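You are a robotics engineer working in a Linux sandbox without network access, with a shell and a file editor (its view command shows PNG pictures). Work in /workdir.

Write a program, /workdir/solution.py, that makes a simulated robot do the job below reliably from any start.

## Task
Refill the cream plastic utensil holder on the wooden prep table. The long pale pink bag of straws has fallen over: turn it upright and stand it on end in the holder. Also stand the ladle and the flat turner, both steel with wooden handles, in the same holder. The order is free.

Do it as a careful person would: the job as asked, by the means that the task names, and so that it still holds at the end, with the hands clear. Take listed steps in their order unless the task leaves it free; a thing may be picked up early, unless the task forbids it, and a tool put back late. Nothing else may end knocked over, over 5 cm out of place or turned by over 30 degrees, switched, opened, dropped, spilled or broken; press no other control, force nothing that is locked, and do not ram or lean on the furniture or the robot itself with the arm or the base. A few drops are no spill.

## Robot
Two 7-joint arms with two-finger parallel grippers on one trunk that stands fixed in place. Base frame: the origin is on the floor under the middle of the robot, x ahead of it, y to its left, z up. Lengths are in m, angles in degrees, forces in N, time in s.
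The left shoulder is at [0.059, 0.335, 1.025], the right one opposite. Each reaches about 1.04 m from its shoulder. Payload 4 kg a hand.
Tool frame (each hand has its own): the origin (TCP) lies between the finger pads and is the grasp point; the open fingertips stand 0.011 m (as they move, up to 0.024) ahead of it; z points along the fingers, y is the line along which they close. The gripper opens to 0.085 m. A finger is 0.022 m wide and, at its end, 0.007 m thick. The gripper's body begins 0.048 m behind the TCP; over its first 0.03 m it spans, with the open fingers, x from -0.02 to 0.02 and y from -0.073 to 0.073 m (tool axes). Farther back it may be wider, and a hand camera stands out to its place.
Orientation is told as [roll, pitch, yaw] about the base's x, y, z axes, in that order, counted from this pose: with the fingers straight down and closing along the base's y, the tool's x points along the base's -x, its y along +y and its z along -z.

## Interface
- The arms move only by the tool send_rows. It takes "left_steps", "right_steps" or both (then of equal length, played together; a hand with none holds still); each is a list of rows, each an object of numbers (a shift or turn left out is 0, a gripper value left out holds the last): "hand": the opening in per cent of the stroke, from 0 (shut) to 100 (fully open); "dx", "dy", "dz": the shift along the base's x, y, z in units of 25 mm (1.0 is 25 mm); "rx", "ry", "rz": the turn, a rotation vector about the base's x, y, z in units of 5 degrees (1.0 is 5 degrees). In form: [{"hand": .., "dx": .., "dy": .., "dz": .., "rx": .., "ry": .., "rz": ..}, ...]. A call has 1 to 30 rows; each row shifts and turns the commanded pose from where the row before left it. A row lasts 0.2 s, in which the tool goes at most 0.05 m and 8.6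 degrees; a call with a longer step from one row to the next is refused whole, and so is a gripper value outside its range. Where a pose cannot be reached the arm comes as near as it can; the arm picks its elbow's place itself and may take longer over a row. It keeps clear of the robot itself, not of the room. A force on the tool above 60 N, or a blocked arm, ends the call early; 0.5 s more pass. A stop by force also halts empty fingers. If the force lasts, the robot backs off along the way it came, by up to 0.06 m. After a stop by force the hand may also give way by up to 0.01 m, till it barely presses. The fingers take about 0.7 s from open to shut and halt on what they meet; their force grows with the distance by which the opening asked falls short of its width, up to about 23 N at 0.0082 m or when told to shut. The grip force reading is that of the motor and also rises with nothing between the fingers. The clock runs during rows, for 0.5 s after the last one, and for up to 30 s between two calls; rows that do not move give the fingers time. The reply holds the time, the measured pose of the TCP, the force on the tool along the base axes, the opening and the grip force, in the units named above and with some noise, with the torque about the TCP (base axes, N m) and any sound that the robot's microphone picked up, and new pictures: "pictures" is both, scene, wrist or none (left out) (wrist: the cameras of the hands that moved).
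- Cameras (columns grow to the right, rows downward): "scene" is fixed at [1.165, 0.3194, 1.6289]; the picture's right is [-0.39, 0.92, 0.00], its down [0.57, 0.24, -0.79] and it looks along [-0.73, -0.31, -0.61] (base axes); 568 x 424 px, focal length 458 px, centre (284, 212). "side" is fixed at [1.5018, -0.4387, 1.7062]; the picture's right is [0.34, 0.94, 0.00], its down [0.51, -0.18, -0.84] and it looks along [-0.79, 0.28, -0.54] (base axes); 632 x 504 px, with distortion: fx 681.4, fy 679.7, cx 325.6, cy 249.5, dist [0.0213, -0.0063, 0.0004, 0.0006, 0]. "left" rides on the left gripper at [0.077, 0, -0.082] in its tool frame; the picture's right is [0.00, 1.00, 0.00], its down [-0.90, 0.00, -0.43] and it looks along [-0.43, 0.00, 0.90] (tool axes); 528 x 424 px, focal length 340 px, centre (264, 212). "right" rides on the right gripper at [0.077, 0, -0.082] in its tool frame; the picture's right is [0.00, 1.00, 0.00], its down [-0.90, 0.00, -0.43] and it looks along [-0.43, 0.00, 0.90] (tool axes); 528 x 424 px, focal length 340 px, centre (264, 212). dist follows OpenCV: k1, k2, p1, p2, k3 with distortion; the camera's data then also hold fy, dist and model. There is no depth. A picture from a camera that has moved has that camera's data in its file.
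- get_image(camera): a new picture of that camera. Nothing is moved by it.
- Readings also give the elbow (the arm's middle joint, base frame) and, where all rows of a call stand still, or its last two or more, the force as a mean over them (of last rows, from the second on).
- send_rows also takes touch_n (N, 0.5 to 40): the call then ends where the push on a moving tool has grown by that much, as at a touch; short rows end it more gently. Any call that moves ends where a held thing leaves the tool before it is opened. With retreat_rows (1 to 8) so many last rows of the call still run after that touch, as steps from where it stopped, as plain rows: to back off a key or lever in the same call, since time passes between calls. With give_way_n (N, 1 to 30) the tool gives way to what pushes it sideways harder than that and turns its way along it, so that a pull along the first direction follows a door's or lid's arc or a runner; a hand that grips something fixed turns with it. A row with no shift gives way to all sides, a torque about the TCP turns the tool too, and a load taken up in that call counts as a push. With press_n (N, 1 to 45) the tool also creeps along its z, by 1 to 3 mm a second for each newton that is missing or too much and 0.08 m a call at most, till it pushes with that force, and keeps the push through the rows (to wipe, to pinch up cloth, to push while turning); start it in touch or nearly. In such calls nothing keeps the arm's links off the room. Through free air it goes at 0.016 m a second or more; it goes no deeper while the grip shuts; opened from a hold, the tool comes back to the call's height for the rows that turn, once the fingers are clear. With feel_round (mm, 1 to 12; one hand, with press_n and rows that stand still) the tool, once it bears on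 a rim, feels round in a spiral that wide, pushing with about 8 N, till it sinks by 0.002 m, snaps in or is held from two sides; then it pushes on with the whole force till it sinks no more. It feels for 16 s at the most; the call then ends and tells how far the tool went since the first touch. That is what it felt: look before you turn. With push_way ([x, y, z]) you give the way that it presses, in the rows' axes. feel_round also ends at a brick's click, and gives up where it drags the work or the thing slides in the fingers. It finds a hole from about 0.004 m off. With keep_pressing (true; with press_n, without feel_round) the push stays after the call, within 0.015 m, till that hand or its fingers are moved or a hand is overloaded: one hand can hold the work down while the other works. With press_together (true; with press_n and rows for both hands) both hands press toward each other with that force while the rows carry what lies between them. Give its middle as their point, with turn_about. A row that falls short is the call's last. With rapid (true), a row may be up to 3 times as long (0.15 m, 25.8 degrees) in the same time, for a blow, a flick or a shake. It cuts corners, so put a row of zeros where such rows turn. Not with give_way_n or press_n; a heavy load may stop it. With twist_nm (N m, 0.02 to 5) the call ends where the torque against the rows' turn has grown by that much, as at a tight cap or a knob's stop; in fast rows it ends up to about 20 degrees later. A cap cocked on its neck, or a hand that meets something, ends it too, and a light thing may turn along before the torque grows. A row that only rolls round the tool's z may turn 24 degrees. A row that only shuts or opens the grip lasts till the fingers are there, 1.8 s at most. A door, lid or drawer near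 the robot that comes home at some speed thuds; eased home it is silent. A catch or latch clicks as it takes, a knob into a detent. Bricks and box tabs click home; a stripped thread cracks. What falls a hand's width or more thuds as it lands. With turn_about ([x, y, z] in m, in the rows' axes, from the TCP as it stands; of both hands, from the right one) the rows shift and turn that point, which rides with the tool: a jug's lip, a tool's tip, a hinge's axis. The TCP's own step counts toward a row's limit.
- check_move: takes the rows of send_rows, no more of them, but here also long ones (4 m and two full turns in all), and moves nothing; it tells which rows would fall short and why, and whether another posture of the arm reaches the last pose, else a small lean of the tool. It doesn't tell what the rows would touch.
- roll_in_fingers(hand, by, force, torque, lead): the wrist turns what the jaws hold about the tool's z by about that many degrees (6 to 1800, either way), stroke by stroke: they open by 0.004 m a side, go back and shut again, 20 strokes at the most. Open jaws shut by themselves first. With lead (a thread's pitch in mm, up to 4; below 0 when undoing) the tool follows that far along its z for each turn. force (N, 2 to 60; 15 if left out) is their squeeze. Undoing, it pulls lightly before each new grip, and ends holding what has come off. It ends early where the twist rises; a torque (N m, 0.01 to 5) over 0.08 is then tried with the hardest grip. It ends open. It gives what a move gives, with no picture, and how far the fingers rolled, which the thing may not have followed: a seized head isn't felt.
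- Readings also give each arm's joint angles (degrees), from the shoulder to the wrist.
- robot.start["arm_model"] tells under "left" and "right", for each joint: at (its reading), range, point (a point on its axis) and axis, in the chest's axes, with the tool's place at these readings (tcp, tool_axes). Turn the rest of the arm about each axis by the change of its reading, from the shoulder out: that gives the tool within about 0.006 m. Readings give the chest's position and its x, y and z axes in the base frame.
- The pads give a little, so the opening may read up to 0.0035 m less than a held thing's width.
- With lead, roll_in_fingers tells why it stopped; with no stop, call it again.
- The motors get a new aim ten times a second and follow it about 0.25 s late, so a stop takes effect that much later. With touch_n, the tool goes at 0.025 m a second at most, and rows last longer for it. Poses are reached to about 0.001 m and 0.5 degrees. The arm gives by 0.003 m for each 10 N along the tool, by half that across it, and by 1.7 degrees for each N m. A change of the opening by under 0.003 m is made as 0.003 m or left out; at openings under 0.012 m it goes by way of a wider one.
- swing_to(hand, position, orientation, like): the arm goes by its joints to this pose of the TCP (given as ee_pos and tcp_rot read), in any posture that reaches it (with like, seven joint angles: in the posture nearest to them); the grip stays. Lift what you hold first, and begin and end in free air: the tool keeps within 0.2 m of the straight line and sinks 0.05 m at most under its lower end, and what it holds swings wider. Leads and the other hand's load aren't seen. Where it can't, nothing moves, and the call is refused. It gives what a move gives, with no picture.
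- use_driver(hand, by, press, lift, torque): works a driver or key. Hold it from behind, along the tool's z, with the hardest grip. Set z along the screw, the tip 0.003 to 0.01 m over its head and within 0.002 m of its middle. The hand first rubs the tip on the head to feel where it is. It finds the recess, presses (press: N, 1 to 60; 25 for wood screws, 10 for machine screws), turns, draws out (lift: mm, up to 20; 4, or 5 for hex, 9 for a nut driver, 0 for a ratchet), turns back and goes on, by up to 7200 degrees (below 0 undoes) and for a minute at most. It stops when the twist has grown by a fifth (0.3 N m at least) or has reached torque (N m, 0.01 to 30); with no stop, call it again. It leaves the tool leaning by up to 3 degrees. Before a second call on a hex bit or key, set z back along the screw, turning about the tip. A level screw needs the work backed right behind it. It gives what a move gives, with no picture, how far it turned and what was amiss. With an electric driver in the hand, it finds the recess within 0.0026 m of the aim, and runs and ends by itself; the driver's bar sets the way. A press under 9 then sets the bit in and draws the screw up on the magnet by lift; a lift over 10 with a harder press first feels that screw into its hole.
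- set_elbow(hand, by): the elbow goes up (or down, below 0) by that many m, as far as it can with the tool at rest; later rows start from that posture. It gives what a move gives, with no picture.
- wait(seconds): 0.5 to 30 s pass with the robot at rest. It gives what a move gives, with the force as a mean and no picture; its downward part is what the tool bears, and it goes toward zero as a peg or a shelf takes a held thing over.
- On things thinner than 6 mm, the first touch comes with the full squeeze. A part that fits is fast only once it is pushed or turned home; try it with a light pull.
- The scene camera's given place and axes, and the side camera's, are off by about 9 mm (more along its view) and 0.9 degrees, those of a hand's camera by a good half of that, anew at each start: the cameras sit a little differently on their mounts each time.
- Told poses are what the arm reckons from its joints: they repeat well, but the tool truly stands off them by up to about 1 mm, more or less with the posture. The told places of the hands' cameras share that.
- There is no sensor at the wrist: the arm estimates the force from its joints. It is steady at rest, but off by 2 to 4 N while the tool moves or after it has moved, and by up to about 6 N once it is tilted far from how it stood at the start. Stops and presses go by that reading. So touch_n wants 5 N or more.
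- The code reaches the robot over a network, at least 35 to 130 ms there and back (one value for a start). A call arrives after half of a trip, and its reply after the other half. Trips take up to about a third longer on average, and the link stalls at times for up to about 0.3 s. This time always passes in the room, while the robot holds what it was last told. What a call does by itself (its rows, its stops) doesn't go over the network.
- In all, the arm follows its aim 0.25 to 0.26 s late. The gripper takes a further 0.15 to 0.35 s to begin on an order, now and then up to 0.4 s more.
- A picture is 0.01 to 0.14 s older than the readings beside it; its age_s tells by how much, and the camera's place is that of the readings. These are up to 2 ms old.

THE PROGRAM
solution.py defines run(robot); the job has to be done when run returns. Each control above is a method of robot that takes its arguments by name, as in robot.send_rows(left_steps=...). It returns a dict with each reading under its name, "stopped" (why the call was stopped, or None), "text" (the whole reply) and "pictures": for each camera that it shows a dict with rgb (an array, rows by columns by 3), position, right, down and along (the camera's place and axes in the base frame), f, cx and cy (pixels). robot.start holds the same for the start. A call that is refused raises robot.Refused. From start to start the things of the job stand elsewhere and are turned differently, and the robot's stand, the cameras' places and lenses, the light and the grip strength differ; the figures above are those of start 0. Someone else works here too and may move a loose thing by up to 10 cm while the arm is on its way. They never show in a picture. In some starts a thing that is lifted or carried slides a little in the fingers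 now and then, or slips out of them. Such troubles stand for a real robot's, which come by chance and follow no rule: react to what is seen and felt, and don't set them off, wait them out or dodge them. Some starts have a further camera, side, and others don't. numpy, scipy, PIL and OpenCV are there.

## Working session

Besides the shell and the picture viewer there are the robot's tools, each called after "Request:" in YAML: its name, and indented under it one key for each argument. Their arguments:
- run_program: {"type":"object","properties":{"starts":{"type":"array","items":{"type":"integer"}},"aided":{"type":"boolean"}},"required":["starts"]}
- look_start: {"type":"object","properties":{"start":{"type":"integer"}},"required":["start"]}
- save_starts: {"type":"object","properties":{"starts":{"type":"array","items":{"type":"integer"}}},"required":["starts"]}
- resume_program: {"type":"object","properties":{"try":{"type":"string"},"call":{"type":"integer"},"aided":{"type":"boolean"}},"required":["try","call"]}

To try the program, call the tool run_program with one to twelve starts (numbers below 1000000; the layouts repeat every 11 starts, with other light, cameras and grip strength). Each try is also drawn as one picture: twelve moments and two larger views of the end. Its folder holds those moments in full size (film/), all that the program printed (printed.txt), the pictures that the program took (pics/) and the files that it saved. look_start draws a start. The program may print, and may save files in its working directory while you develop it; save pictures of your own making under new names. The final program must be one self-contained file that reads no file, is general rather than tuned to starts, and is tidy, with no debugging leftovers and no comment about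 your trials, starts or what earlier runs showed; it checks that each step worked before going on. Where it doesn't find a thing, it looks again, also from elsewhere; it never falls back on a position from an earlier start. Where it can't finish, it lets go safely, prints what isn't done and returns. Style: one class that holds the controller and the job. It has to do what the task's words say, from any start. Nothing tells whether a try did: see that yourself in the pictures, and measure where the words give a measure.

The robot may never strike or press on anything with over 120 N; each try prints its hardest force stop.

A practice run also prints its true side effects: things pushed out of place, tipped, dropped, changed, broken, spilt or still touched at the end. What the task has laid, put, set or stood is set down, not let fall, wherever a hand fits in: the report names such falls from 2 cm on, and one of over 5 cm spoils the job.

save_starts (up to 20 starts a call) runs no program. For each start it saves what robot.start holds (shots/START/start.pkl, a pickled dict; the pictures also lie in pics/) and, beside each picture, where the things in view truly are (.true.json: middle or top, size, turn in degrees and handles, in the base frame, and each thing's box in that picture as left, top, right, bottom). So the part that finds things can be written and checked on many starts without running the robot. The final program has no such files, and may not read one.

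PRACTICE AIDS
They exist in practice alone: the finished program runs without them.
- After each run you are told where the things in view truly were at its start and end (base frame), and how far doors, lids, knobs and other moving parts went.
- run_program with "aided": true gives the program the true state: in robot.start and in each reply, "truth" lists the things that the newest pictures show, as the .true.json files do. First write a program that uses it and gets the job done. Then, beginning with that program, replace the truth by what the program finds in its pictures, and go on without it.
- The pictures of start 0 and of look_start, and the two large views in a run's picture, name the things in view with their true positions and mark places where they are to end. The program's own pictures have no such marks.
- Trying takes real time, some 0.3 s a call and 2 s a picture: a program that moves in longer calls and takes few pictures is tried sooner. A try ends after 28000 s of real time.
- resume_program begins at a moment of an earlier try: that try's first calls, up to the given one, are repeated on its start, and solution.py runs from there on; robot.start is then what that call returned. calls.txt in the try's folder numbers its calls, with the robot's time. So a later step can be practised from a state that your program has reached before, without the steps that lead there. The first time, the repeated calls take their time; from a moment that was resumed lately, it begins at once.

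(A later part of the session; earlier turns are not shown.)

```bash
cd /workdir/dev; cat p2_see.py
```

```text
    # ---------------------------------------------------------------- pictures

    def look(self, camera):
        reply = self.robot.get_image(camera=camera)
        self.log.append(dict(cam=camera, pic=reply["pictures"][camera], truth=reply.get("truth"), holder=self.holder, by=__import__("sys")._getframe(1).f_code.co_name, holding=self.holding, st={k: v for k, v in self.now.items() if k not in ("pictures", "text")}))  # DEV
        return self.make_view(camera, reply["pictures"][camera])

    def make_view(self, camera, picture):
        """A picture with its camera's corrected pose and the maps that the finders use."""
        told = shift(picture["position"])
        told[:3, :3] = np.c_[picture["right"], picture["down"], picture["along"]]
        view = {"camera": camera, "rgb": picture["rgb"], "pose": told @ self.mount_error[camera],
                "f": picture["f"], "centre": np.array([picture["cx"], picture["cy"]]) - 0.5}
        view["clear"] = np.float32(self.hands_in(view) == 0)
        logs = np.log(cv2.GaussianBlur(np.float32(picture["rgb"]), (0, 0), 0.8) + 8)
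        view["colour"] = np.dstack([logs[..., 1], 2 * (logs[..., ::2] - logs[..., 1:2])])
        view["blown"] = logs[..., 0] > np.log(BLOWN + 8)
        view["edges"] = self.edge_tensor(view["colour"])
        self.sort_colours(view)
        return view

    def sort_colours(self, view):
        """Mark in a view what is wood, pink, pale or grey, and what is unlike the table."""
        light, red, blue = cv2.split(view["colour"] / np.float32([1, 2, 2]))
        (red_cast, blue_cast), blown = self.cast[view["camera"]], view["blown"]
        white = blown * np.clip(5 * (blue - min(0, blue_cast) + 0.18), 0, 1)
        red, blue = red - red_cast / (1 + blown), blue - blue_cast
        lit = (light > np.log(60)) & (red < 0.6)
        wood = lit & ((red > 0.1) | blown) & (red + blue < 0.05) & (blue < -0.15)
        pink = lit & (red > 0.04) & (blue > -0.13 - 0.4 * (red - 0.2).clip(0)) & (red + blue > 0.06)
        view["wood"] = np.float32(wood)
        view["pink"] = cv2.morphologyEx(np.float32(pink), cv2.MORPH_OPEN, np.ones((5, 5)))
        view["pale"] = np.float32(np.maximum(pink, white))
        view["grey"] = np.float32(lit * np.clip((0.4 - np.abs(red - blue)) / 0.25, 0, 1))
        darker, redder, bluer = (channel - np.median(channel[wood] if wood.any() else channel)
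                                 for channel in (-light, red, blue))
        strange = ((darker > 0.9) | (redder > 0.3) | ((darker > 0.5) & (redder < 0.03))
                   | ((redder < -0.07) & ((darker > 0.15) | (bluer < 0))))
        view["clutter"] = cv2.morphologyEx(np.float32(strange), cv2.MORPH_CLOSE, np.ones((9, 9)))

    def hands_in(self, view):
        """The mask of what the two hands hide in a view."""
        mask = np.zeros(view["rgb"].shape[:2], np.uint8)
        for hand in HANDS:
            if hand == view["camera"]:
                half, tip = self.opening(hand) / 2, fingertip(self.opening(hand))
                finger = np.r_[box((-0.012, 0.012), (half, half + 0.014), (tip, tip - 0.04)),
                               box((-0.02, 0.02), (half, half + 0.035), (tip - 0.04,)),
                               box((-0.02, 0.02), (0.005, 0.075), (-0.06,))]
                tool = view["pose"] @ np.linalg.inv(CAMERA_MOUNT @ self.mount_error[hand])
                parts = [place(tool, finger * [1, side, 1]) for side in (1, -1)]
            else:
                parts = [place(self.pose(hand), box(*span.T)) for span in gripper_boxes(self.opening(hand))]
            for part in parts:
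                mask |= silhouette(view, part)
        return cv2.dilate(mask, np.ones((9, 9)))

    @staticmethod
    def edge_tensor(colour):
        """The products (xx, xy, yy) of the colour gradients, summed over the channels."""
        across = cv2.Sobel(colour, cv2.CV_32F, 1, 0, scale=1 / 8)
        down = cv2.Sobel(colour, cv2.CV_32F, 0, 1, scale=1 / 8)
        return np.dstack([(across ** 2).sum(2), (across * down).sum(2), (down ** 2).sum(2)])

    def calibrate(self, hand, views):
        """Find how the camera sits on its mount from features that several views share."""
        sift, features = cv2.SIFT_create(contrastThreshold=0.015), []
        for view in views:
            mask = cv2.erode(np.uint8(view["clear"]), np.ones((31, 31)))
            spots, codes = sift.detectAndCompute(cv2.cvtColor(view["rgb"], cv2.COLOR_RGB2GRAY), mask)
            rays = (np.array([spot.pt for spot in spots]) - view["centre"]) / view["f"]
            features.append((np.c_[rays, np.ones(len(rays))], codes))
        matches = [(i, j, features[i][0][best.queryIdx], features[j][0][best.trainIdx])
                   for i, j in itertools.combinations(range(len(views)), 2)
                   for best, second in cv2.BFMatcher().knnMatch(features[i][1], features[j][1], k=2)
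                   if best.distance < 0.75 * second.distance]
        first, second, rays_first, rays_second = map(np.array, zip(*matches))
        poses = np.array([view["pose"] for view in views])

        def error_pose(values):
            pose = shift(values[:3])
            pose[:3, :3] = Rotation.from_rotvec(values[3:]).as_matrix()
            return pose

        def misses(values):
            true = poses @ error_pose(values)
            one = np.einsum("nij,nj->ni", true[first, :3, :3], rays_first)
            other = np.einsum("nij,nj->ni", true[second, :3, :3], rays_second)
            baseline = true[second, :3, 3] - true[first, :3, 3]
            normals = np.c_[np.cross(baseline, one), np.cross(baseline, other)]
            return views[0]["f"] * (normals[:, :3] * other).sum(1) / np.linalg.norm(normals, axis=1)

        values = np.zeros(6)
        for pixels in (5, 2, 0.7, 0.4):
            keep = np.abs(misses(values)) < 5 * pixels
            values = optimize.least_squares(lambda v: np.r_[misses(v)[keep], 50 * v], values,
                                            loss="cauchy", f_scale=pixels, x_scale=0.01).x
        camera = CAMERA_MOUNT @ error_pose(values)
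        camera = shift(self.camera_advance(hand, views, camera) * Z) @ camera
        self.mount_error[hand] = between(CAMERA_MOUNT, camera)
        for view in views:
            view["pose"] = view["pose"] @ self.mount_error[hand]

    def camera_advance(self, hand, views, camera):
        """How much nearer to the fingertips a camera sits than its pose on the hand says.

        The fingers are what stays dark in all the views, and the gap between them is known.
        """
        column, row = np.int32(project(dict(views[0], pose=camera), FINGER_GAP))
        dark = np.max([view["rgb"][row - 25:row + 25, :, 1] for view in views], 0).min(0) < 70
        pixels = max(1, dark[column:].argmax() + dark[:column][::-1].argmax())
        expected = (FINGER_GAP - camera[:3, 3]) @ camera[:3, 2]
        advance = (expected - views[0]["f"] * self.opening(hand) / pixels) / camera[2, 2]
        self.trace("advance", hand, advance * 1000)  # DEV
        return advance if abs(advance) < 0.012 else 0

    def balance_colours(self, views):
        """Measure each camera's colour cast on the table beside the holder, and correct the views."""
        spots = self.holder[:3, 3] + np.mgrid[-0.04:0.07:0.005, -0.35:0.35:0.005, :1].T[0]
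        samples = {camera: [] for camera in self.cast}
        for view in map(self.without_holder, views):
            pixels = project(view, spots)
            samples[view["camera"]].extend(sample(view["rgb"], pixels)[sample(view["clear"], pixels) > 0.99])
        for camera, rgb in samples.items():
            rgb = np.reshape(rgb, (-1, 3))
            logs = np.log(rgb + 8.0)
            sound = (rgb[:, :2] < BLOWN) & (logs[:, :1] - logs[:, 2:] > 0.2)
            casts = np.where(sound, logs[:, ::2] - logs[:, 1:2] - WOOD, np.nan)
            self.cast[camera] = np.nanmedian(np.r_[casts, np.zeros((len(rgb) // 10 + 100, 2))], axis=0)
        self.trace("cast", *self.cast.values())  # DEV
        for view in views:
            self.sort_colours(view)

    def align_scene_camera(self):
        """Shift the fixed camera so that it sees the holder where the hand cameras found it."""
        view = self.look("scene")
        right, down = view["pose"][:3, :2].T
        starts = [shift(a * right + b * down) @ self.holder
                  for a, b in itertools.product(np.linspace(-0.03, 0.03, 7), repeat=2)]
        support, seen = self.best_fit([view], "holder", starts, lambda _: self.shifts(right, down))
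        offset = view["pose"][:3, :3].T @ (self.holder[:3, 3] - seen[:3, 3])
        self.trace("scene", support, offset)  # DEV
        self.mount_error["scene"] = self.mount_error["scene"] @ shift(offset)

    @staticmethod
    def without(view, parts):
        """The view with some convex parts masked."""
        hidden = np.zeros(view["clear"].shape, np.uint8)
        for part in parts:
            hidden |= silhouette(view, part)
        return dict(view, clear=view["clear"] * (cv2.dilate(hidden, np.ones((5, 5))) == 0))

    def without_holder(self, view):
        return self.without(view, [place(self.holder, PARTS["holder"][0])])

    def in_sight(self, view, points):
        """Which of the points are outside the holder, or to be seen through its mouth."""
        local = place(np.linalg.inv(self.holder), points)
        rays = between(self.holder, view["pose"])[:3, 3] - local
        at_rim = local + rays * (RIM - local[..., 2:]) / np.maximum(rays[..., 2:], 1e-3)
        within = (np.abs(local) < [*OUTER, RIM]).all(-1)
        return ~within | (np.abs(at_rim[..., :2]) < INNER - 0.002).all(-1)

    def from_above(self, views, height, read):
        """The mean of what read(view, pixels) gives over a level plane, and the views per cell."""
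        cells = self.cells + (self.table + height) * Z
        total, count = 0, 0
        for view in views:
            pixels = project(view, cells)
            seen = cv2.erode(np.float32(sample(view["clear"], pixels) > 0.99), np.ones((3, 3)))
            total = total + np.atleast_3d(read(view, pixels)) * seen[..., None]
            count = count + seen
        return total / np.maximum(count, 1)[..., None], count

    def sweep(self, views, height, edges, tones, yaws):
        """The best few places (spot, yaw) for a flat pattern of edges and grey or coloured spots.

        edges holds (x, y, bearing of the edge) and tones (x, y, weight of greyness).
        """
        def read(view, pixels):
            xx, xy, yy = cv2.split(self.edge_tensor(sample(view["colour"], pixels)))
            strength = xx + yy + 0.03 ** 2
            return np.dstack([(xx - yy) / strength, 2 * xy / strength, sample(view["grey"], pixels)])

        maps = cv2.split(cv2.GaussianBlur(self.from_above(views, height, read)[0], (0, 0), 0.7))
        half = int(np.hypot(*np.r_[edges, tones][:, :2].T).max() / CELL) + 2
        best = np.full(maps[0].shape, -np.inf)
        best_yaw = np.zeros_like(best)
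        for yaw in yaws:
            doubled = np.radians(2 * (edges[:, 2] + yaw))
            layers = ((edges, np.cos(doubled) / len(edges)), (edges, -np.sin(doubled) / len(edges)),
                      (tones, tones[:, 2]))
            score = 0
            for image, (spots, weights) in zip(maps, layers):
                kernel = np.zeros((2 * half + 1, 2 * half + 1), np.float32)
                index = np.rint(spots[:, :2] @ turn(Z, yaw)[:2, :2].T / CELL).astype(int) + half
                np.add.at(kernel, tuple(index.T), weights)
                score = score + cv2.filter2D(image, -1, kernel, borderType=cv2.BORDER_CONSTANT)
            best_yaw[score > best] = yaw
            best = np.maximum(best, score)
        peaks = np.argwhere(best == ndimage.maximum_filter(best, 9))
        peaks = peaks[np.argsort(-best[tuple(peaks.T)])[:5]]
        return [(self.cells[i, j] + self.table * Z, best_yaw[i, j]) for i, j in peaks]

    @staticmethod
    def outline(view, name, pose):
        """Points along the outline of each part of a thing, their image normals and their parts."""
        points, normals, owners = [], [], []
        for index, part in enumerate(PARTS[name]):
            corners = place(pose, part)
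            corners = corners[cv2.convexHull(project(view, corners), returnPoints=False)[:, 0]]
            loop = np.r_[corners, corners[:1]]
            run = np.r_[0, np.cumsum(np.linalg.norm(np.diff(loop, axis=0), axis=1))]
            stops = np.arange(0.002, run[-1] * (ahead_of(view, loop).min() > 0), 0.005)
            points.append(np.column_stack([np.interp(stops, run, axis) for axis in loop.T]))
            along = np.diff(project(view, loop), axis=0)[np.searchsorted(run, stops) - 1]
            normals.append(unit(along[:, ::-1] * [1, -1] + 1e-9))
            owners.append(np.full(len(stops), index))
        return np.concatenate(points), np.concatenate(normals), np.concatenate(owners)

    def fit_edges(self, views, name, pose, twists, reaches):
        """Pull a thing's outline onto the pictures' edges, moving it only by the given twists.

        A twist is (shift, rotation, point turned about). Returns the pose and, for each part, how
        many points of its outline lie on an edge and how many are visible.
        """
        for reach in reaches:
            offsets = np.arange(-reach, reach + 0.1, 0.5)
            found = [np.empty((0, 3 + len(twists)))]
            for view in views:
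                points, normals, owners = self.outline(view, name, pose)
                if not len(points):
                    continue
                pixels = project(view, points)
                probes = pixels[:, None] + offsets[:, None] * normals[:, None]
                nx, ny = normals.T
                tensor = sample(view["edges"], probes)
                across = (tensor * np.c_[nx * nx, 2 * nx * ny, ny * ny][:, None]).sum(2)
                edge = np.sqrt(np.maximum(2 * across - tensor[..., 0] - tensor[..., 2], 0))
                crest = (edge > np.roll(edge, 1, 1)) & (edge >= np.roll(edge, -1, 1))
                crest[:, [0, -1]] = False
                merit = crest * edge / (edge + 0.03) * np.exp(-(offsets / reach) ** 2)
                best = merit.argmax(1)
                strength = (crest * edge)[np.arange(len(best)), best]
                slopes = [((project(view, points + 1e-3 * (move + np.cross(spin, points - about)))
                            - pixels) * normals).sum(1) * 1e3 for move, spin, about in twists]
                seen = sample(view["clear"], probes).min(1) > 0.99
                if name != "holder":
                    deep = np.abs(place(np.linalg.inv(self.holder), points)) < [*OUTER, RIM / 2]
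                    seen &= self.in_sight(view, points) & ~deep.all(1)
                found.append(np.column_stack([offsets[best], strength, owners, *slopes])[seen])
            found = np.concatenate(found)
            miss, strength, owners, slopes = *found[:, :3].T, found[:, 3:]
< truncated lines 255-273 >
...= hits / np.maximum(seen, 20)
            return min(shares.mean(), 1.5 * shares.min(), hits.sum() / 40) * credit(pose), pose

        if len(starts) > 6:
            rough = sorted((fitted(pose, (8, 4, 2)) for pose in starts), key=lambda fit: -fit[0])
            starts = [pose for _, pose in rough[:6]]
        return max((fitted(pose, (10, 6, 4, 3, 2, 2)) for pose in starts), key=lambda fit: fit[0])

    @staticmethod
    def shifts(*ways):
        return [(way, 0 * way, 0 * way) for way in ways]

    def flat_twists(self, pose):
        """The ways in which a thing can move on the table."""
        return self.shifts(X, Y) + [(0 * Z, Z, place(pose, 0.15 * Z))]

    def free_twists(self, pose):
        """All the ways in which a thing can move."""
        return self.shifts(X, Y, Z) + [(0 * Z, axis, place(pose, 0.15 * Z)) for axis in (X, Y, Z)]

    def pink_points(self, views, points):
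        """Those of a grid of points that two views or more show as pink, and none as anything else."""
        points, pink, seen = points.reshape(len(points), -1, 3), 0, 0
        for view in views:
            pixels = project(view, points)
            clear = (sample(view["clear"], pixels) > 0.99) & self.in_sight(view, points)
            pink, seen = pink + clear * (sample(view["pink"], pixels) > 0.5), seen + clear
        return points[(pink == seen) & (pink >= 2)]

    # ---------------------------------------------------------------- finding things

    def find_holder(self, views):
        """Update the holder's pose, unless few views merely bear it out. Returns how far it has moved."""
        def credit(pose):
            return 1 if old is None else 1 - min(0.5, 4 * np.linalg.norm((pose - old)[:3, 3])) / len(views) ** 0.5

        old = self.holder
        support, pose = (0, None) if old is None else self.best_fit(views, "holder", [old], self.flat_twists)
        if support < 0.7:
            a, b = (OUTER + INNER) / 2
            edges = np.array([(x, y, 0) for x in np.linspace(-0.065, 0.065, 27) for y in (-b, b)]
                             + [(x, y, 90) for y in np.linspace(-0.04, 0.04, 17) for x in (-a, a)])
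            tones = np.array([(x, y, 0.3 / len(edges)) for x, y, _ in edges])
            starts = [frame(spot, Z, level(yaw))
                      for spot, yaw in self.sweep(views, RIM, edges, tones, range(0, 180, 5))]
            support, pose = max((support, pose), self.best_fit(views, "holder", starts, self.flat_twists, credit),
                                key=lambda fit: fit[0])
        self.trace("holder", support, pose[:3, 3], bearing(pose[:3, 0]))  # DEV
        if support < 0.4:
            raise RuntimeError("the holder is not to be seen")
        if old is not None and pose[:3, 0] @ old[:3, 0] < 0:
            pose = pose @ turn(Z, 180)
        moved = np.inf if old is None else apart(old, pose)
        if len(views) > 2 or moved > MOVED:
            self.holder = pose
        return moved

    def find_table(self, views):
        """Measure the table's height under the holder, and its outline."""
        self.holder = self.fit_edges(views, "holder", self.holder, self.shifts(X, Y, Z), (6, 3, 2))[0]
        self.table = self.holder[2, 3]
        wood, count = self.from_above(map(self.without_holder, views), 0,
                                      lambda view, pixels: sample(view["wood"], pixels))
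        top = self.cells[ndimage.binary_opening((wood[..., 0] > 0.7) & (count > 1), iterations=8)]
        corners = cv2.boxPoints(cv2.minAreaRect(np.float32(top[:, :2])))
        self.table_edge = spatial.ConvexHull(corners).equations
        self.trace("table", self.table)  # DEV

    def inland(self, points):
        """How far points lie within the table's outline."""
        return -(points[..., :2] @ self.table_edge[:, :2].T + self.table_edge[:, 2]).max(-1)

    def utensil_fits(self, views, height):
        """Fits (support, pose, name) to whatever looks like a handle and shaft at a given height."""
        wood, shaft = np.linspace(0.005, 0.095, 19), np.linspace(-0.11, -0.005, 22)
        edges = np.array([(x, y, 0) for x in wood for y in (-0.009, 0.009)]
                         + [(x, y, 0) for x in shaft for y in (-0.004, 0.004)])
        tones = np.array([(x, 0, 1 / 44) for x in shaft] + [(x, 0, -1 / 76) for x in wood]
                         + [(x, y, -1 / 176) for x in shaft for y in (-0.012, 0.012)])
        places = self.sweep(views, height, edges, tones, range(0, 360, 4))
        for (spot, yaw), (name, face) in itertools.product(places, LYING_FACES):
            pose = frame(spot + (height - 0.001) * Z, level(yaw), face * Z)
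            pose = pose @ shift((HANDLE_LENGTH - LENGTH[name]) * Z)
            if face < 0:
                pose = pose @ turn(Y, 4.8, LENGTH[name] * Z)
            support, pose = self.best_fit(views, name, [pose], self.flat_twists)
            yield support, pose, name
            if 0.15 < support < 0.8:
                support, pose = self.best_fit(views, name, [pose], self.free_twists)
                if place(pose, SURFACE[name])[:, 2].min() > self.table - 0.005:
                    yield support - 0.08, pose, name

    def find_utensils(self, views, wanted):
        """The poses of the utensils that lie on the table, or on something low, by name."""
        views, fits, found = [self.without_holder(view) for view in views], [], {}
        for height in (0.005, 0.017, 0.03):
            if set(wanted) <= set(found):
                break
            fits, found = fits + list(self.utensil_fits(views, height)), {}
            for support, pose, name in sorted(fits, key=lambda fit: -fit[0]):
                taken = any(np.linalg.norm((pose - other)[:3, 3]) < 0.04 for other in found.values())
                if support > 0.55 and name not in found and not taken:
                    found[name] = pose
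                    self.trace(name, support, pose[2, 0], place(pose, LENGTH[name] / 2 * Z), bearing(-pose[:3, 2]))  # DEV
        return found

    def bag_patches(self, pale, pink):
        """Masks of the patches on the table that might be the bag, each with a cost."""
        inland = self.inland(self.cells)
        pink = pink * (inland > -0.1)
        pale = np.where(inland > 0, pale, pink)
        for mask, cost in ((pale > 0.5, 0), (pale > 0.3, 0.01), (pale > 0.75, 0.01), (pink > 0.5, 0.01)):
            labels = ndimage.label(ndimage.binary_opening(ndimage.binary_closing(mask), iterations=2))[0]
            for label in np.argsort(-np.bincount(labels.ravel())[1:])[:8] + 1:
                yield labels == label, cost + 0.05 * (pink[labels == label].mean() < 0.2)

    def find_bag(self, views, guess=None):
        """The pose of the bag lying on the table, or None. Its empty, paler end is the top.

        With a guess, a part of the bag will do, and the guess stands in for a top that is hidden.
        """
        def read(view, pixels):
            pale = sample(view["pale"], pixels)
            pinkness = sample(view["colour"], pixels)[..., 1:].sum(2).clip(0)
            return np.dstack([pale, sample(view["pink"], pixels), pale * (0.03 + pinkness)])

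        maps, count = self.from_above([self.without_holder(view) for view in views], 0.018, read)
        shortest, fits = 0.13 if guess is None else 0.06, []
        for patch, cost in self.bag_patches(maps[..., 0], maps[..., 1]):
            spots = self.cells[patch] + (self.table + 0.015) * Z
            along, across, _ = np.linalg.svd(spots - spots.mean(0), full_matrices=False)[2]
            run, spread = spots @ along, np.std(spots @ across)
            low, high = np.percentile(run, [0.5, 99.5])
            if not (shortest < high - low < 0.23 and 0.008 < spread < 0.022):
                continue
            fuller = np.average(run, weights=maps[patch][:, 2] + 1e-6) - (low + high) / 2
            if (-fuller if guess is None else along @ guess[:3, 2]) < 0:
                along, run, low, high = -along, -run, -high, -low
            top = spots[run > high - 0.04].mean(0)
            top += (high + 0.012 - top @ along) * along
            around_top = np.linalg.norm((self.cells - top)[..., :2], axis=2) < 0.012
            if guess is not None and not count[around_top].all():
                top += ((place(guess, LENGTH["bag"] * Z) - top) @ along) * along
            pose = frame(top - LENGTH["bag"] * along, along, Z)
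            cost += abs(high - low - 0.177) + 4 * abs(spread - 0.015)
            if guess is not None or cost < 0.075:
                fits.append((cost if guess is None else cost + apart(guess, pose), pose))
            self.trace("  patch", cost, high - low, spread, fuller, top - 0.095 * along, bearing(along))  # DEV
        return min(fits, key=lambda fit: fit[0])[1] if fits else None

    def find_clutter(self, views):
        """Points that fill the other things on the table: what the views do not see through."""
        spots = self.cells[::4, ::4].reshape(-1, 3)
        spots = spots[self.inland(spots) > 0.01]
        points = spots[:, None] + (self.table + np.arange(0.01, 0.26, 0.02))[:, None] * Z
        hits, seen = 0, 0
        for view in map(self.without_holder, views):
            known = sum(silhouette(view, place(pose, part))
                        for name, pose in self.lying.items() for part in PARTS[name])
            clutter = view["clutter"] * (cv2.dilate(np.uint8(known + 0 * view["clear"]), np.ones((9, 9))) == 0)
            pixels = project(view, points)
            clear = sample(view["clear"], pixels) > 0.99
            hits, seen = hits + clear * (sample(clutter, pixels) > 0.5), seen + clear
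        solid = (seen > 0) & (hits >= 0.75 * seen)
        solid &= (np.cumsum(~solid, axis=1) <= 3) & (solid & (seen >= 3)).any(1)[:, None]
        return points[np.cumsum(solid[:, ::-1], axis=1)[:, ::-1] > 0]

    def find_in_hand(self, views, name, hand, grip):
        """How a utensil sits in the fingers now: it may have slid or swung between the pads."""
        tool = self.pose(hand)
        pads, hinge = place(tool, 0.018 * Z), tool[:3, 1]

        def twists(pose):
            return self.shifts(pose[:3, 0], pose[:3, 2]) + [(0 * Z, hinge, pads)]

        def credit(pose):
            return 1 - min(0.25, 5 * apart(tool @ grip, pose))

        support, pose = self.best_fit(views, name, [tool @ grip], twists)
        if support < 0.65:
            starts = [turn(hinge, angle, pads) @ tool @ grip @ shift(slide * Z)
                      for angle in range(-45, 46, 3) for slide in np.linspace(-0.03, 0.06, 7)]
            support, pose = max((support, pose), self.best_fit(views, name, starts, twists, credit),
                                key=lambda fit: fit[0])
        self.trace("in hand", name, support, between(tool @ grip, pose)[:3, 3], np.degrees(difference(tool @ grip, pose)[1] @ hinge))  # DEV
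        return between(tool, pose) if support > 0.35 else None

    def find_foot(self, hand):
        """Where the foot of the hanging bag is, in each of three pairs of pictures.

        It stays near the hand's middle plane, so where the arm hides it from the fixed camera, the
        idle hand's view counts for two.
        """
        tool, cube = self.pose(hand), box(*[(-0.045, 0.045)] * 3)
        arm = self.skeleton(hand, self.joints(hand)[None])[0]
        links = [np.r_[arm[i] + cube, arm[i + 1] + cube] for i in range(3)]
        grid = np.mgrid[-0.05:0.051:0.004, -0.12:0.121:0.003, -0.17:-0.12:0.005].transpose(1, 2, 3, 0)
        grid = place(frame(tool[:3, 3], Z, tool[:3, 1]), grid)
        pairs = [(self.look(OTHER[hand]), self.look("scene")) for _ in range(3)]
        clouds = [self.pink_points([side, side, self.without(scene, links)], grid) for side, scene in pairs]
        if min(map(len, clouds)) < 50:
            raise RuntimeError("the bag is not seen hanging from the hand")
        return np.array([cloud.mean(0) for cloud in clouds])

    def bag_goes_in(self, hand):
        """Whether the idle hand sees the held bag in the holder's mouth, and not before its walls."""
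        view = self.look(OTHER[hand])
        whole, mouth = (silhouette(view, place(self.holder, part)) for part in PARTS["holder"])
        walls = whole > cv2.dilate(mouth, np.ones((9, 9)))
        self.trace("goes in", view["pink"][mouth > 0].mean(), view["pink"][walls].mean())  # DEV
        return view["pink"][mouth > 0].mean() > 0.04 and view["pink"][walls].mean() < 0.01

    def find_bag_inside(self, views):
        """Points in the holder's frame that fill the bag, as far as the views show it in there."""
        stems = [place(self.holder @ pose, part) for name, pose in self.inside.items()
                 for part in PARTS[name][:2]]
        grid = np.mgrid[-0.068:0.069:0.004, -0.044:0.045:0.004, 0.03:0.2:0.006].transpose(1, 2, 3, 0)
        points = self.pink_points([self.without(view, stems) for view in views], place(self.holder, grid))
        return place(np.linalg.inv(self.holder), points)

    def find_utensil_inside(self, views, name):
        """A utensil's pose in the holder's frame if the views show it standing there, else None."""
        def twists(pose):
            top = place(pose, (LENGTH[name] - 0.04) * Z)
            return self.shifts(X, Y) + [(0 * Z, axis, top) for axis in (X, Y, pose[:3, 2])]

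        def credit(pose):
            spots = place(pose, np.outer(LENGTH[name] - np.linspace(0.03, 0.095, 14), Z))[None]
            wood = [sample(view["wood"], pixels := project(view, spots))[
                (sample(view["clear"], pixels) > 0.99) & self.in_sight(view, spots)] for view in views]
            share = np.concatenate(wood).sum() / max(14, sum(map(len, wood)))
            return self.is_free(name, between(self.holder, pose)) * min(1, share / 0.9) ** 3

        def fitted(starts):
            support, pose = self.best_fit(views, name, self.holder @ np.array(starts), twists, credit)
            return support, between(self.holder, pose)

        support, pose = fitted([self.inside[name]]) if name in self.inside else (-1, None)
        if support < 0.6:
            rim = SURFACE["holder"][SURFACE["holder"][:, 2] > RIM - 0.001][::2] * [0.88, 0.82, 1]
            feet = [np.array([x, y, FLOOR]) for x in (-0.035, 0, 0.035) for y in (-0.018, 0.018)]
            starts = [frame(foot, spot - foot, spot / [3, 1, np.inf]) for spot in rim for foot in feet]
            support, pose = max((support, pose), fitted(starts), key=lambda fit: fit[0])
        self.trace(name, "in holder", support, pose[:3, 3], pose[:3, 2])  # DEV
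        return pose if support > 0.45 else None

    def is_free(self, name, pose):
        """Whether a utensil's pose is in the holder, and not that of the other one seen in there."""
        spot = place(pose, 0.25 * Z)
        return (np.abs(pose[:2, 3]) < INNER + 0.01).all() and all(
            np.linalg.norm(place(self.inside[other], 0.25 * Z) - spot) > 0.008
            for other in self.standing if other not in (name, "bag"))
```

```bash
cd /workdir/dev; cat p3_plan.py
```

```text
    # ---------------------------------------------------------------- planning

    def obstacles(self, *left_out):
        """Points on everything that is known to be on the table, but for the named things."""
        poses = {name: self.holder @ pose for name, pose in self.inside.items()}
        poses.update(self.lying, holder=self.holder)
        return np.concatenate([self.clutter] + [place(pose, SURFACE[name]) for name, pose in poses.items()
                                                if name not in left_out and pose is not None])

    def grasp(self, name, pose, distance, tilt, camera_side):
        """The tool's pose with the fingertips round a lying thing, at a distance from its top."""
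        along = unit(pose[:3, 2] * [1, 1, 0])
        spot = place(pose, (LENGTH[name] - distance) * Z) - (0.011 if name == "bag" else 0.007) * Z
        spot[2] = max(spot[2], self.table + 0.002)
        tool = turn(np.cross(Z, along), tilt, spot) @ frame(spot + TIPS, -Z, camera_side * along)
        return raised(tool, 0.011 * np.sin(np.radians(abs(tilt))))

    def top_grasps(self, name):
        """Grasps (distance, tilt, camera side, cost) by which a thing can be stood in the holder."""
        if name == "bag":
            return [(0.023, 15, 1, 0), (0.021, 8, 1, 0.2), (0.019, 0, 1, 0.5)]
        return [(0.035, tilt, side, (tilt - 10) ** 2 / 1000 + 0.2 * (side < 0))
                for tilt, side in ((20, 1), (30, 1), (10, 1), (0, 1), (30, -1), (20, -1), (10, -1))]

    def middle_grasps(self, name):
        """Grasps by which a thing can be laid down elsewhere."""
        distances = (0.1, 0.08, 0.12, 0.06, 0.14) if name == "bag" else (0.085, 0.05, 0.02, 0.13, 0.17)
        return [(distance, tilt, side, 0.15 * rank + abs(tilt) / 100)
                for rank, distance in enumerate(distances) for tilt in (0, 15, -15) for side in (1, -1)]

    def picks(self, name, pose, grasps, least_gap):
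        """The options for taking up a lying thing. A grasp that has been tried before costs more."""
        options, obstacles = [], self.obstacles(name)
        for *shape, cost in grasps:
            tool = self.grasp(name, pose, *shape)
            gap = clearance(tool, APPROACH[name], obstacles)
            cost += 0.2 * self.grasps_tried.count((name, *shape))
            if gap > least_gap:
                options.append(([raised(tool, HOVER), tool, raised(tool, HOVER)],
                                cost + 40 * max(0, 0.025 - gap),
                                {"shape": tuple(shape), "grip": between(tool, pose)}))
        return sorted(options, key=lambda option: option[1])[:7]

    def slots(self, name):
        """Poses in the holder's frame in which a thing will stay standing, each with a cost.

        The bag stands at one end. A utensil stands on its head at the other end and leans on a
        long wall; the ladle leans best with its bowl open to the middle, and toward a corner.
        """
        if name == "bag":
            return [(turn(Z, end) @ shift([0.0435, 0, RIM - 0.022]) @ turn(Y, 5)
                     @ frame(-0.171 * Z, Z, -X), 0) for end in (0, 180)]
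        poses = {(wall, swing, face, along): self.leaning(name, wall, swing, face, along)
                 for wall, swing, face, along in itertools.product(
                     (1, -1), (0, 15, -15, 30, -30), (1, -1), np.linspace(-0.034, 0.034, 9))}
        costs = {key: self.crowding(name, pose) + abs(key[1]) / 100 + 0.4 * (pose[2, 2] < 0.98)
                 for key, pose in poses.items()}
        least, best = min(costs.values()), {}
        for key, pose in poses.items():
            blocked = sum(np.linalg.norm(foot - pose[:2, 3]) < 0.015 for foot in self.blocked)
            cost = costs[key] - least + blocked
            if costs[key] < least + 1.5 and cost < best.get(key[:3], (None, np.inf))[1]:
                best[key[:3]] = pose, cost
        return list(best.values())

    @staticmethod
    def leaning(name, wall, swing, face, along):
        """The pose of a utensil that stands in the holder and leans on one of its long walls."""
        outward = level(90 * wall + swing)
        lean = 5 if name == "turner" else 7 if face < 0 else 13
        pose = turn(np.cross(Z, outward), lean) @ frame(0 * Z, Z, face * outward)
        if name == "ladle":
            poise = np.degrees(pose[0, :3] @ LADLE_POISE) * np.sign(along)
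            pose = turn(Y, max(2, 4 - poise) * np.sign(along)) @ pose
        pose = raised(pose, FLOOR - place(pose, SURFACE[name])[:, 2].min())
        at_rim = place(pose, box((-0.004, 0.004), (-0.009, 0.009), (RIM - pose[2, 3],)))
        pose[:2, 3] = along, wall * (INNER[1] - 0.0015 - (wall * at_rim[:, 1]).max())
        return pose

    def crowding(self, name, pose):
        """A cost for what a utensil's head comes close to on its way down to a pose in the holder."""
        points = place(pose, SURFACE[name])
        head = points[points[:, 2] < 0.08, :2]
        cost = 200 * max(0, 0.005 - (INNER - np.abs(head)).min()) + 8 * (0.034 - abs(pose[0, 3]))
        others = [(place(known, SURFACE[other]), 2.5) for other, known in self.inside.items()]
        for spots, weight in (*others, (self.straws, 5)):
            if len(spots):
                gaps = spatial.distance.cdist(head, spots[:, :2]).min(1)
                nearness = np.clip(1.3 - gaps / 0.007, 0, 1)
                cost += nearness.max() + weight * nearness.mean()
        return cost

    def insertions(self, name, grip, slots):
        """The options for standing a held thing in the holder and drawing the hand away."""
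        obstacles = self.obstacles(name, "holder" if name == "bag" else None)
        options = []
        for slot, cost in slots:
            tool = self.holder @ slot @ np.linalg.inv(grip)
            last = tool @ turn(Y, LEAST_TILT - USUAL_TILT, TIPS) if name == "bag" else tool
            poses = [raised(tool, ENTRY), raised(tool, ENTRY / 2), tool, raised(last, CLEAR), raised(tool, LEAVE)]
            gap = min(clearance(pose, 0.045, obstacles) for pose in poses[2:4])
            near_wall = (tool[:3, 2] * [1, 1, 0]) @ (self.holder @ slot)[:3, 2] < 0
            if gap > (-0.004 if self.holding else 0.003):
                options.append((poses, cost + 40 * max(0, 0.012 - gap) + (name == "ladle" and near_wall),
                                {"slot": slot, "grip": grip}))
        return options

    def free_places(self, name):
        """Poses for a lying thing with room round its top, the near ones away from the edge first."""
        pose, obstacles = self.lying[name], self.obstacles(name)
        ground = spatial.cKDTree(obstacles[:, :2])
        middle, steps = place(pose, LENGTH[name] / 2 * Z), np.linspace(-0.21, 0.21, 15)
        places = []
        for x, y, yaw in itertools.product(steps, steps, range(-150, 181, 30)):
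            laid = shift([x, y, 0]) @ turn(Z, yaw, middle) @ pose
            brink = max(0, 0.11 - self.inland(place(laid, LENGTH[name] * Z)))
            if apart(pose, laid) > 0.01:
                places.append((laid, 5 * np.hypot(x, y) + 5 * max(x, 0) + abs(yaw) / 200 + 15 * brink))
        for laid, cost in sorted(places, key=lambda option: option[1]):
            points = place(laid, SURFACE[name][::4])
            gaps = (clearance(self.grasp(name, laid, *grasp[:3]), APPROACH[name], obstacles)
                    for grasp in self.top_grasps(name)[:3])
            if (self.inland(points).min() > 0.02 and np.abs(points[:, 1]).max() < 0.62
                    and ground.query(points[:, :2])[0].min() > 0.02 and any(gap > 0.025 for gap in gaps)):
                yield laid, cost

    def better_places(self, name, slots):
        """Those of the free places from which a hand could stand the thing in the holder."""
        for laid, cost in itertools.islice(self.free_places(name), 60):
            if ways := self.ways_in(name, laid, slots):
                yield laid, cost + min(way["cost"] for way in ways)

    def layings(self, name, grip, places):
        """The options for laying a held thing down at one of the places."""
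        obstacles, options = self.obstacles(name), []
        for laid, cost in places:
            tool = laid @ np.linalg.inv(grip)
            gap = clearance(tool, APPROACH[name], obstacles)
            if gap > 0.005:
                options.append(([raised(tool, HOVER), tool, raised(tool, HOVER)],
                                cost + 40 * max(0, 0.025 - gap), {"laid": laid}))
        return options

    def viewpoints(self, target, distance, elevations):
        """Tool poses whose camera looks at the target, upright or upside down."""
        for yaw, elevation, roll in itertools.product(range(0, 360, 15), elevations, (1, -1)):
            back = turn(level(yaw - 90), elevation)[:3, :3] @ level(yaw)
            camera = frame(target + distance * back, -back, roll * level(yaw + 90))
            yield camera @ np.linalg.inv(CAMERA_MOUNT)

    def post_watcher(self, way):
        """Put the idle hand where its camera sees the holder, and the held thing from the side."""
        hand, hinge = OTHER[way["hand"]], way["end"][:3, 1]
        for distance in (0.46, 0.6):
            goals = []
            for tool in self.viewpoints(place(self.holder, (RIM + 0.05) * Z), distance, (20, 32, 44)):
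                side_on = abs(np.cross(Z, tool[:3, 1]) @ hinge) if "slot" in way else 1
                goals.append((tool, 3 * max(0, 0.75 - side_on)))
            if self.travel(hand, goals, way["swept"]):
                return True
        return False

    def choose(self, ways):
        """The best of the ways that is within reach, with the other hand posted to watch."""
        for way in sorted(ways, key=lambda way: way["cost"])[:8]:
            if self.post_watcher(way) and self.in_reach(way["hand"], np.concatenate(way["legs"])):
                self.trace("watch", self.pose(OTHER[way["hand"]])[:3, 3], self.pose(OTHER[way["hand"]])[:3, 2], np.cross(Z, self.pose(OTHER[way["hand"]])[:3, 1]) @ way["end"][:3, 1])  # DEV
                self.trace("way", way["hand"], way["cost"], way.get("shape"), "heading", bearing(way["end"][:3, 2]), way["slot"][:3, 3] if "slot" in way else place(way["laid"], 0.12 * Z))  # DEV
                return way
        return None

    def ways(self, name, picks, options):
        """Each hand's best whole ways: to one of the picks, then to one of options(way)."""
        ways = []
        for hand, side in zip(HANDS, (1, -1)):
            own = [(poses, cost + 5 * max(0, -side * poses[1][1, 3]), notes) for poses, cost, notes in picks]
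            ways += self.extend(self.extend([self.way_so_far(hand)], lambda _: own), options, name)
        return ways

    def ways_in(self, name, pose, slots):
        """The ways to take a thing that lies at a pose by its top and to stand it in the holder."""
        def options(way):
            return self.insertions(name, BAG_GRIP if name == "bag" else way["grip"], slots)

        return self.ways(name, self.picks(name, pose, self.top_grasps(name), 0.012), options)
```

```bash
cd /workdir/dev; cat p4_job.py
```

```text
    # ---------------------------------------------------------------- taking stock

    def tour(self, offset):
        """Pictures of the whole table from both hands."""
        self.rest()
        views = [self.look(hand) for hand in HANDS]
        for position, yaw, pitch in TOUR[1:]:
            stop = np.add(position, offset)
            self.play({hand: [self.tour_pose(hand, stop, yaw, pitch)] for hand in HANDS}, 0.9)
            views += [self.look(hand) for hand in HANDS]
        return views

    def take_stock(self):
        """Find the holder, what stands in it and what lies on the table, looking again if need be."""
        views = []
        for offset in ((0, 0, 0), (0, 0.16, 0.02), (-0.06, -0.04, 0.06)):
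            first = not views and self.holder is None
            if first:
                views = [self.make_view(hand, self.robot.start["pictures"][hand]) for hand in HANDS]
            views += self.tour(offset)
            for hand in HANDS if first else ():
                self.calibrate(hand, [view for view in views if view["camera"] == hand])
            if not self.attempt(self.find_holder, views):
                continue
            if self.table_edge is None:
                self.balance_colours([*views, self.look("scene")])
                self.find_table(views)
                self.align_scene_camera()
            found = self.find_utensils(views, set(UTENSILS) - self.standing)
            found["bag"] = self.find_bag(views)
            self.lying = {name: pose for name, pose in found.items()
                          if pose is not None and name not in self.standing}
            self.inside = {name: pose for name, pose in self.inside.items() if name not in self.lying}
            self.clutter = self.find_clutter(views)
            if len(self.lying) < len(LENGTH):
                self.check_holder([])
            if all(name in self.lying or name in self.standing for name in LENGTH):
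                return

    def look_into_holder(self):
        """Pictures of the holder's mouth from several sides, steeply from above."""
        views, target = [], place(self.holder, RIM * Z)
        for hand in sorted(HANDS, key=lambda hand: np.linalg.norm(self.pose(hand)[:3, 3] - target)):
            start = self.pose(hand)
            for _ in range(3):
                goals = [(tool, apart(start, tool))
                         for tool in self.viewpoints(target, 0.3, (62, 74, 84))
                         if all(np.linalg.norm((tool @ CAMERA_MOUNT - view["pose"])[:3, 3]) > 0.1
                                for view in views)]
                if not self.travel(hand, goals):
                    break
                views.append(self.look(hand))
            if len(views) >= 2:
                break
            self.rest()
        return views

    def check_holder(self, side_views):
        """Look in the holder for all that does not lie on the table, and note how it stands."""
        views = self.look_into_holder()
        self.find_holder(views + side_views)
        self.standing = set()
        for name in sorted(set(UTENSILS) - set(self.lying), key=lambda name: (name not in self.inside, name)):
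            pose = self.find_utensil_inside(views + side_views, name)
            if pose is not None:
                self.inside[name] = pose
                self.standing.add(name)
        straws = self.find_bag_inside(views)
        self.trace("straws", len(straws), *([straws.min(0), straws.mean(0), straws.max(0)] if len(straws) else []))  # DEV
        if "bag" in self.lying:
            self.straws = np.empty((0, 3))
        elif len(straws) > 100:
            self.straws = straws
            low, high = np.percentile(straws, [2, 98], axis=0)
            if high[2] > 0.125 and high[0] - low[0] < 0.097:
                self.standing.add("bag")

    # ---------------------------------------------------------------- the job

    def look_again(self, name, hand):
        """The pose of the thing under a hand. It is an error if it has been moved far."""
        view, old = self.look(hand), self.lying[name]
        if name == "bag":
            pose = self.find_bag([view], old)
        else:
            support, pose = self.best_fit([self.without_holder(view)], name, [old], self.flat_twists)
            self.trace("again", name, support, apart(old, pose))  # DEV
            pose = pose if support > 0.5 else None
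        top = shift((LENGTH[name] - 0.03) * Z)
        if pose is None or apart(old @ top, pose @ top) > 0.03:
            raise RuntimeError(f"the {name} is no longer where it was")
        return pose

    def watch_holder(self, hand):
        """Make sure, with the idle hand's camera, that the holder is where the hand expects it."""
        if self.find_holder([self.look(OTHER[hand])]) > 2 * MOVED:
            raise RuntimeError("the holder has been moved")

    def shut(self, hand):
        """Shut the fingers. Where they stall on thin film with little force, they pinch anew."""
        self.grip(hand, 0)
        for _ in range(3):
            if self.opening(hand) < 0.008 and self.now[hand + "_grasp_force"] < 14:
                self.grip(hand, 0.008)
                self.grip(hand, 0)

    def pick(self, name, way, gently=False):
        """Take a lying thing up and carry it to the first of the way's straight poses."""
        hand, distance = way["hand"], way["shape"][0]
        self.grasps_tried.append((name, *way["shape"]))
        self.move(hand, way["legs"][0][:WAYPOINTS], opening=STROKE)
        for height in (0.12, 0.045):
            self.lying[name] = self.look_again(name, hand)
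            tool = self.grasp(name, self.lying[name], *way["shape"])
            self.move(hand, [raised(tool, height)], opening=APPROACH[name])
        self.watch_holder(hand)
        self.look_again(name, hand)
        if self.feel(hand, tool) > 0.008:
            raise RuntimeError(f"the fingers met something over the {name}")
        if gently:
            self.grip(hand, 0.02)
        else:
            self.shut(hand)
        self.holding, self.trail = (name, hand), []
        least, most = GRIP_WIDTH["bag" if name == "bag" else "handle" if distance < HANDLE_LENGTH else "shaft"]
        if not least < self.opening(hand) < most:
            raise RuntimeError(f"the fingers did not close on the {name}")
        self.move(hand, [raised(tool, HOVER)], 0.6)
        self.move(hand, way["legs"][1][:WAYPOINTS], 0.7)

    def line_up(self, name, hand, grip):
        """Carry a held thing to above the best place for it in the holder. Returns the way."""
        slots = self.slots(name)
        way = self.choose(self.extend([self.way_so_far(hand)],
                                      lambda _: self.insertions(name, grip, slots), name))
        if way is None:
            raise RuntimeError(f"the {name} cannot be lined up with the holder")
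        self.move(hand, way["legs"][0][:WAYPOINTS], 0.6)
        return way

    def aim(self, name, way):
        """Over the holder, see how the thing sits in the hand. Returns the way that puts it in."""
        hand = way["hand"]
        for _ in range(4):
            self.now.update(self.robot.wait(seconds=0.8))
            views = [self.look(camera) for camera in (OTHER[hand], hand)]
            self.find_holder(views)
            grip = BAG_GRIP if name == "bag" else self.find_in_hand(views[:1], name, hand, way["grip"])
            if grip is None or self.opening(hand) < EMPTY:
                raise RuntimeError(f"the {name} is not seen in the hand")
            for poses, _, notes in self.insertions(name, grip, [(way["slot"], 0)]):
                if apart(self.pose(hand), poses[0]) < 0.02 and self.in_reach(hand, poses):
                    return dict(way, poses=poses, **notes)
            way = self.line_up(name, hand, grip)
        raise RuntimeError(f"the {name} does not keep still in the hand")

    def enter_bag(self, hand, ground):
        """Let the bag's foot into the holder, once it hangs still over the mouth.

        Returns how far the foot hangs ahead of the fingertips, along the x of the ground frame.
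        """
        for _ in range(3):
            hangs = []
            for _ in range(4):
                self.now.update(self.robot.wait(seconds=0.8))
                tips = place(between(ground, self.pose(hand)), TIPS)
                feet = place(np.linalg.inv(ground), self.find_foot(hand))
                hangs += list(feet - tips)
                ahead, aside, _ = np.mean(hangs[-6:], axis=0)
                offset = np.array([min(0, BAG_SPOT - ahead - tips[0]), -0.7 * aside - tips[1], 0])
                self.trace("hang", np.rint(1000 * (feet - tips).mean(0)), "tips", np.rint(1000 * tips[:2]), "swing", round(1000 * spatial.distance.pdist(feet).max()), "->", np.rint(1000 * offset[:2]))  # DEV
                if np.abs(offset).max() > 0.004:
                    self.move(hand, [shift(ground[:3, :3] @ offset) @ self.pose(hand)], 0.1)
                elif spatial.distance.pdist(feet).max() < 0.01:
                    break
            entry = self.pose(hand)
            self.move(hand, [raised(entry, -0.14)], 0.3)
            if self.bag_goes_in(hand):
                return ahead
            self.move(hand, [entry], 0.2)
        raise RuntimeError("the bag does not go into the holder")

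    def lower_bag(self, way):
        """Stand the bag on the holder's floor, lean it on the end wall ahead, and let go of it.

        The hand turns as near to upright as the bag's hang allows, which lets it reach deeper. Below
        the rim its linkage would wedge between the long walls, so the fingers part only a little
        until the linkage is out.
        """
        way = self.aim("bag", way)
        hand, (_, _, usual, out, above) = way["hand"], way["poses"]
        ground = frame(self.holder[:3, 3], Z, usual[:3, 2])
        spare = place(between(ground, usual), TIPS)[0] + self.enter_bag(hand, ground) - BAG_SPOT
        tilt = np.clip(USUAL_TILT - spare / BAG_SWING, LEAST_TILT, MOST_TILT)
        depth = min(DEEPEST, headroom(tilt) - headroom(USUAL_TILT))
        goal = raised(usual @ turn(Y, tilt - USUAL_TILT, TIPS), -depth)
        short = max(0, spare + BAG_SWING * (tilt - USUAL_TILT))
        landing, descent = (shift(-length * ground[:3, 0]) @ goal for length in (short, max(short, 0.008)))
        self.trace("hang spare", spare, "tilt", tilt, "depth", depth, "short", short)  # DEV
        self.move(hand, [raised(descent, depth + 0.05)], 0.2)
        if any(self.feel(hand, pose) > 0.012 for pose in (raised(descent, depth + 0.01), landing, goal)):
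            raise RuntimeError("something is in the bag's way in the holder")
        self.holding, self.straws = None, place(way["slot"], SURFACE["bag"])
        self.grip(hand, 0.0125)
        self.move(hand, [raised(out, 0.003 - CLEAR)], 0.2)
        self.grip(hand, 0.035)
        self.move(hand, [out], 0.2)
        self.move(hand, [above], opening=STROKE)

    def lower_utensil(self, name, way):
        """Let a utensil down until its head bears on the holder's floor, and let go of it."""
        for tolerance in (0.02, 0.02, 0.035, 0.035):
            way = self.aim(name, way)
            hand, (entry, _, goal, _, above) = way["hand"], way["poses"]
            self.move(hand, [entry], 0.3)
            if self.feel(hand, raised(goal, -0.015)) < 0.015 + tolerance:
                break
            self.blocked.append(way["slot"][:2, 3])
            self.play({hand: [entry]}, 0.3)
            if self.opening(hand) < EMPTY:
                raise RuntimeError(f"the {name} has slipped from the hand")
            way = self.line_up(name, hand, way["grip"])
        else:
            raise RuntimeError(f"something is in the {name}'s way in the holder")
        self.watch_holder(hand)
        self.holding, self.inside[name], self.blocked = None, way["slot"], []
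        self.grip(hand, APPROACH[name])
        self.move(hand, [raised(self.pose(hand), 0.07)], 0.3)
        self.move(hand, [above], opening=STROKE)

    def put_in(self, name):
        """One try at standing a thing in the holder, or at making it ready to be taken."""
        self.rest()
        slots = self.slots(name)
        way = self.choose(self.ways_in(name, self.lying[name], slots))
        if way is None:
            self.lay_aside(name, slots)
            return
        self.pick(name, way)
        if name == "bag":
            self.lower_bag(way)
        else:
            self.lower_utensil(name, way)
        del self.lying[name]
        self.check_holder([self.look(camera) for camera in HANDS])
        if name not in self.standing:
            raise RuntimeError(f"the {name} is not seen in the holder")

    def lay_aside(self, name, slots):
        """Lay a thing down at a place from which it can be taken by its top and put in."""
        picks = self.picks(name, self.lying[name], self.middle_grasps(name), 0)
        places, way = self.better_places(name, slots), None
        while way is None:
            some = list(itertools.islice(places, 5)) if picks else []
            if not some:
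                self.order.sort(key=lambda other: other == name)
                raise RuntimeError(f"there is no way to take the {name} yet")
            way = self.choose(self.ways(name, picks, lambda way: self.layings(name, way["grip"], some)))
        self.pick(name, way, gently=name == "bag")
        hand, (_, down, up) = way["hand"], way["poses"]
        self.move(hand, [raised(down, 0.1)], 0.6)
        if self.feel(hand, down) > 0.015:
            raise RuntimeError(f"something is in the way where the {name} was to lie")
        self.holding, self.lying[name] = None, way["laid"]
        self.grip(hand, APPROACH[name])
        self.move(hand, [up])

    def let_go(self):
        """After trouble: lay what is still in the hand back where it came from."""
        if not self.holding:
            return
        (name, hand), self.holding = self.holding, None
        if self.trail and self.opening(hand) > EMPTY:
            self.play({hand: [*self.trail[:0:-1], raised(self.trail[0], 0.1)]}, 0.6)
        if self.trail and self.opening(hand) > EMPTY:
            self.feel(hand, self.trail[0])
        if not self.trail or self.opening(hand) > EMPTY:
            self.grip(hand, APPROACH[name])

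    def attempt(self, step, *arguments):
        """Run a step. Returns whether it went through, and tells what was amiss if not."""
        try:
            step(*arguments)
        except (RuntimeError, ValueError, cv2.error, self.robot.Refused) as trouble:
            if isinstance(trouble, (ValueError, cv2.error)): print("0", __import__("traceback").format_exc())  # DEV
            print(f"Trouble: {trouble}")
            return False
        return True

    def work(self):
        tries = dict.fromkeys(LENGTH, 0)
        self.attempt(self.take_stock)
        while todo := [name for name in self.order if name in self.lying and tries[name] < TRIES]:
            if todo[0] in SKIP: tries[todo[0]] = 99; continue  # DEV
            tries[todo[0]] += 1
            self.trace("==", todo[0], "real", __import__("time").time() - self.began)  # DEV
            if not self.attempt(self.put_in, todo[0]):
                self.attempt(self.let_go)
                self.attempt(self.take_stock)
        self.attempt(self.rest)
        undone = ", ".join(name for name in LENGTH if name not in self.standing)
        print(f"Not seen standing in the holder: {undone}" if undone else "All three stand in the holder.")


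def run(robot):
    return dev_run(robot)  # DEV
    Refill(robot).work()
```

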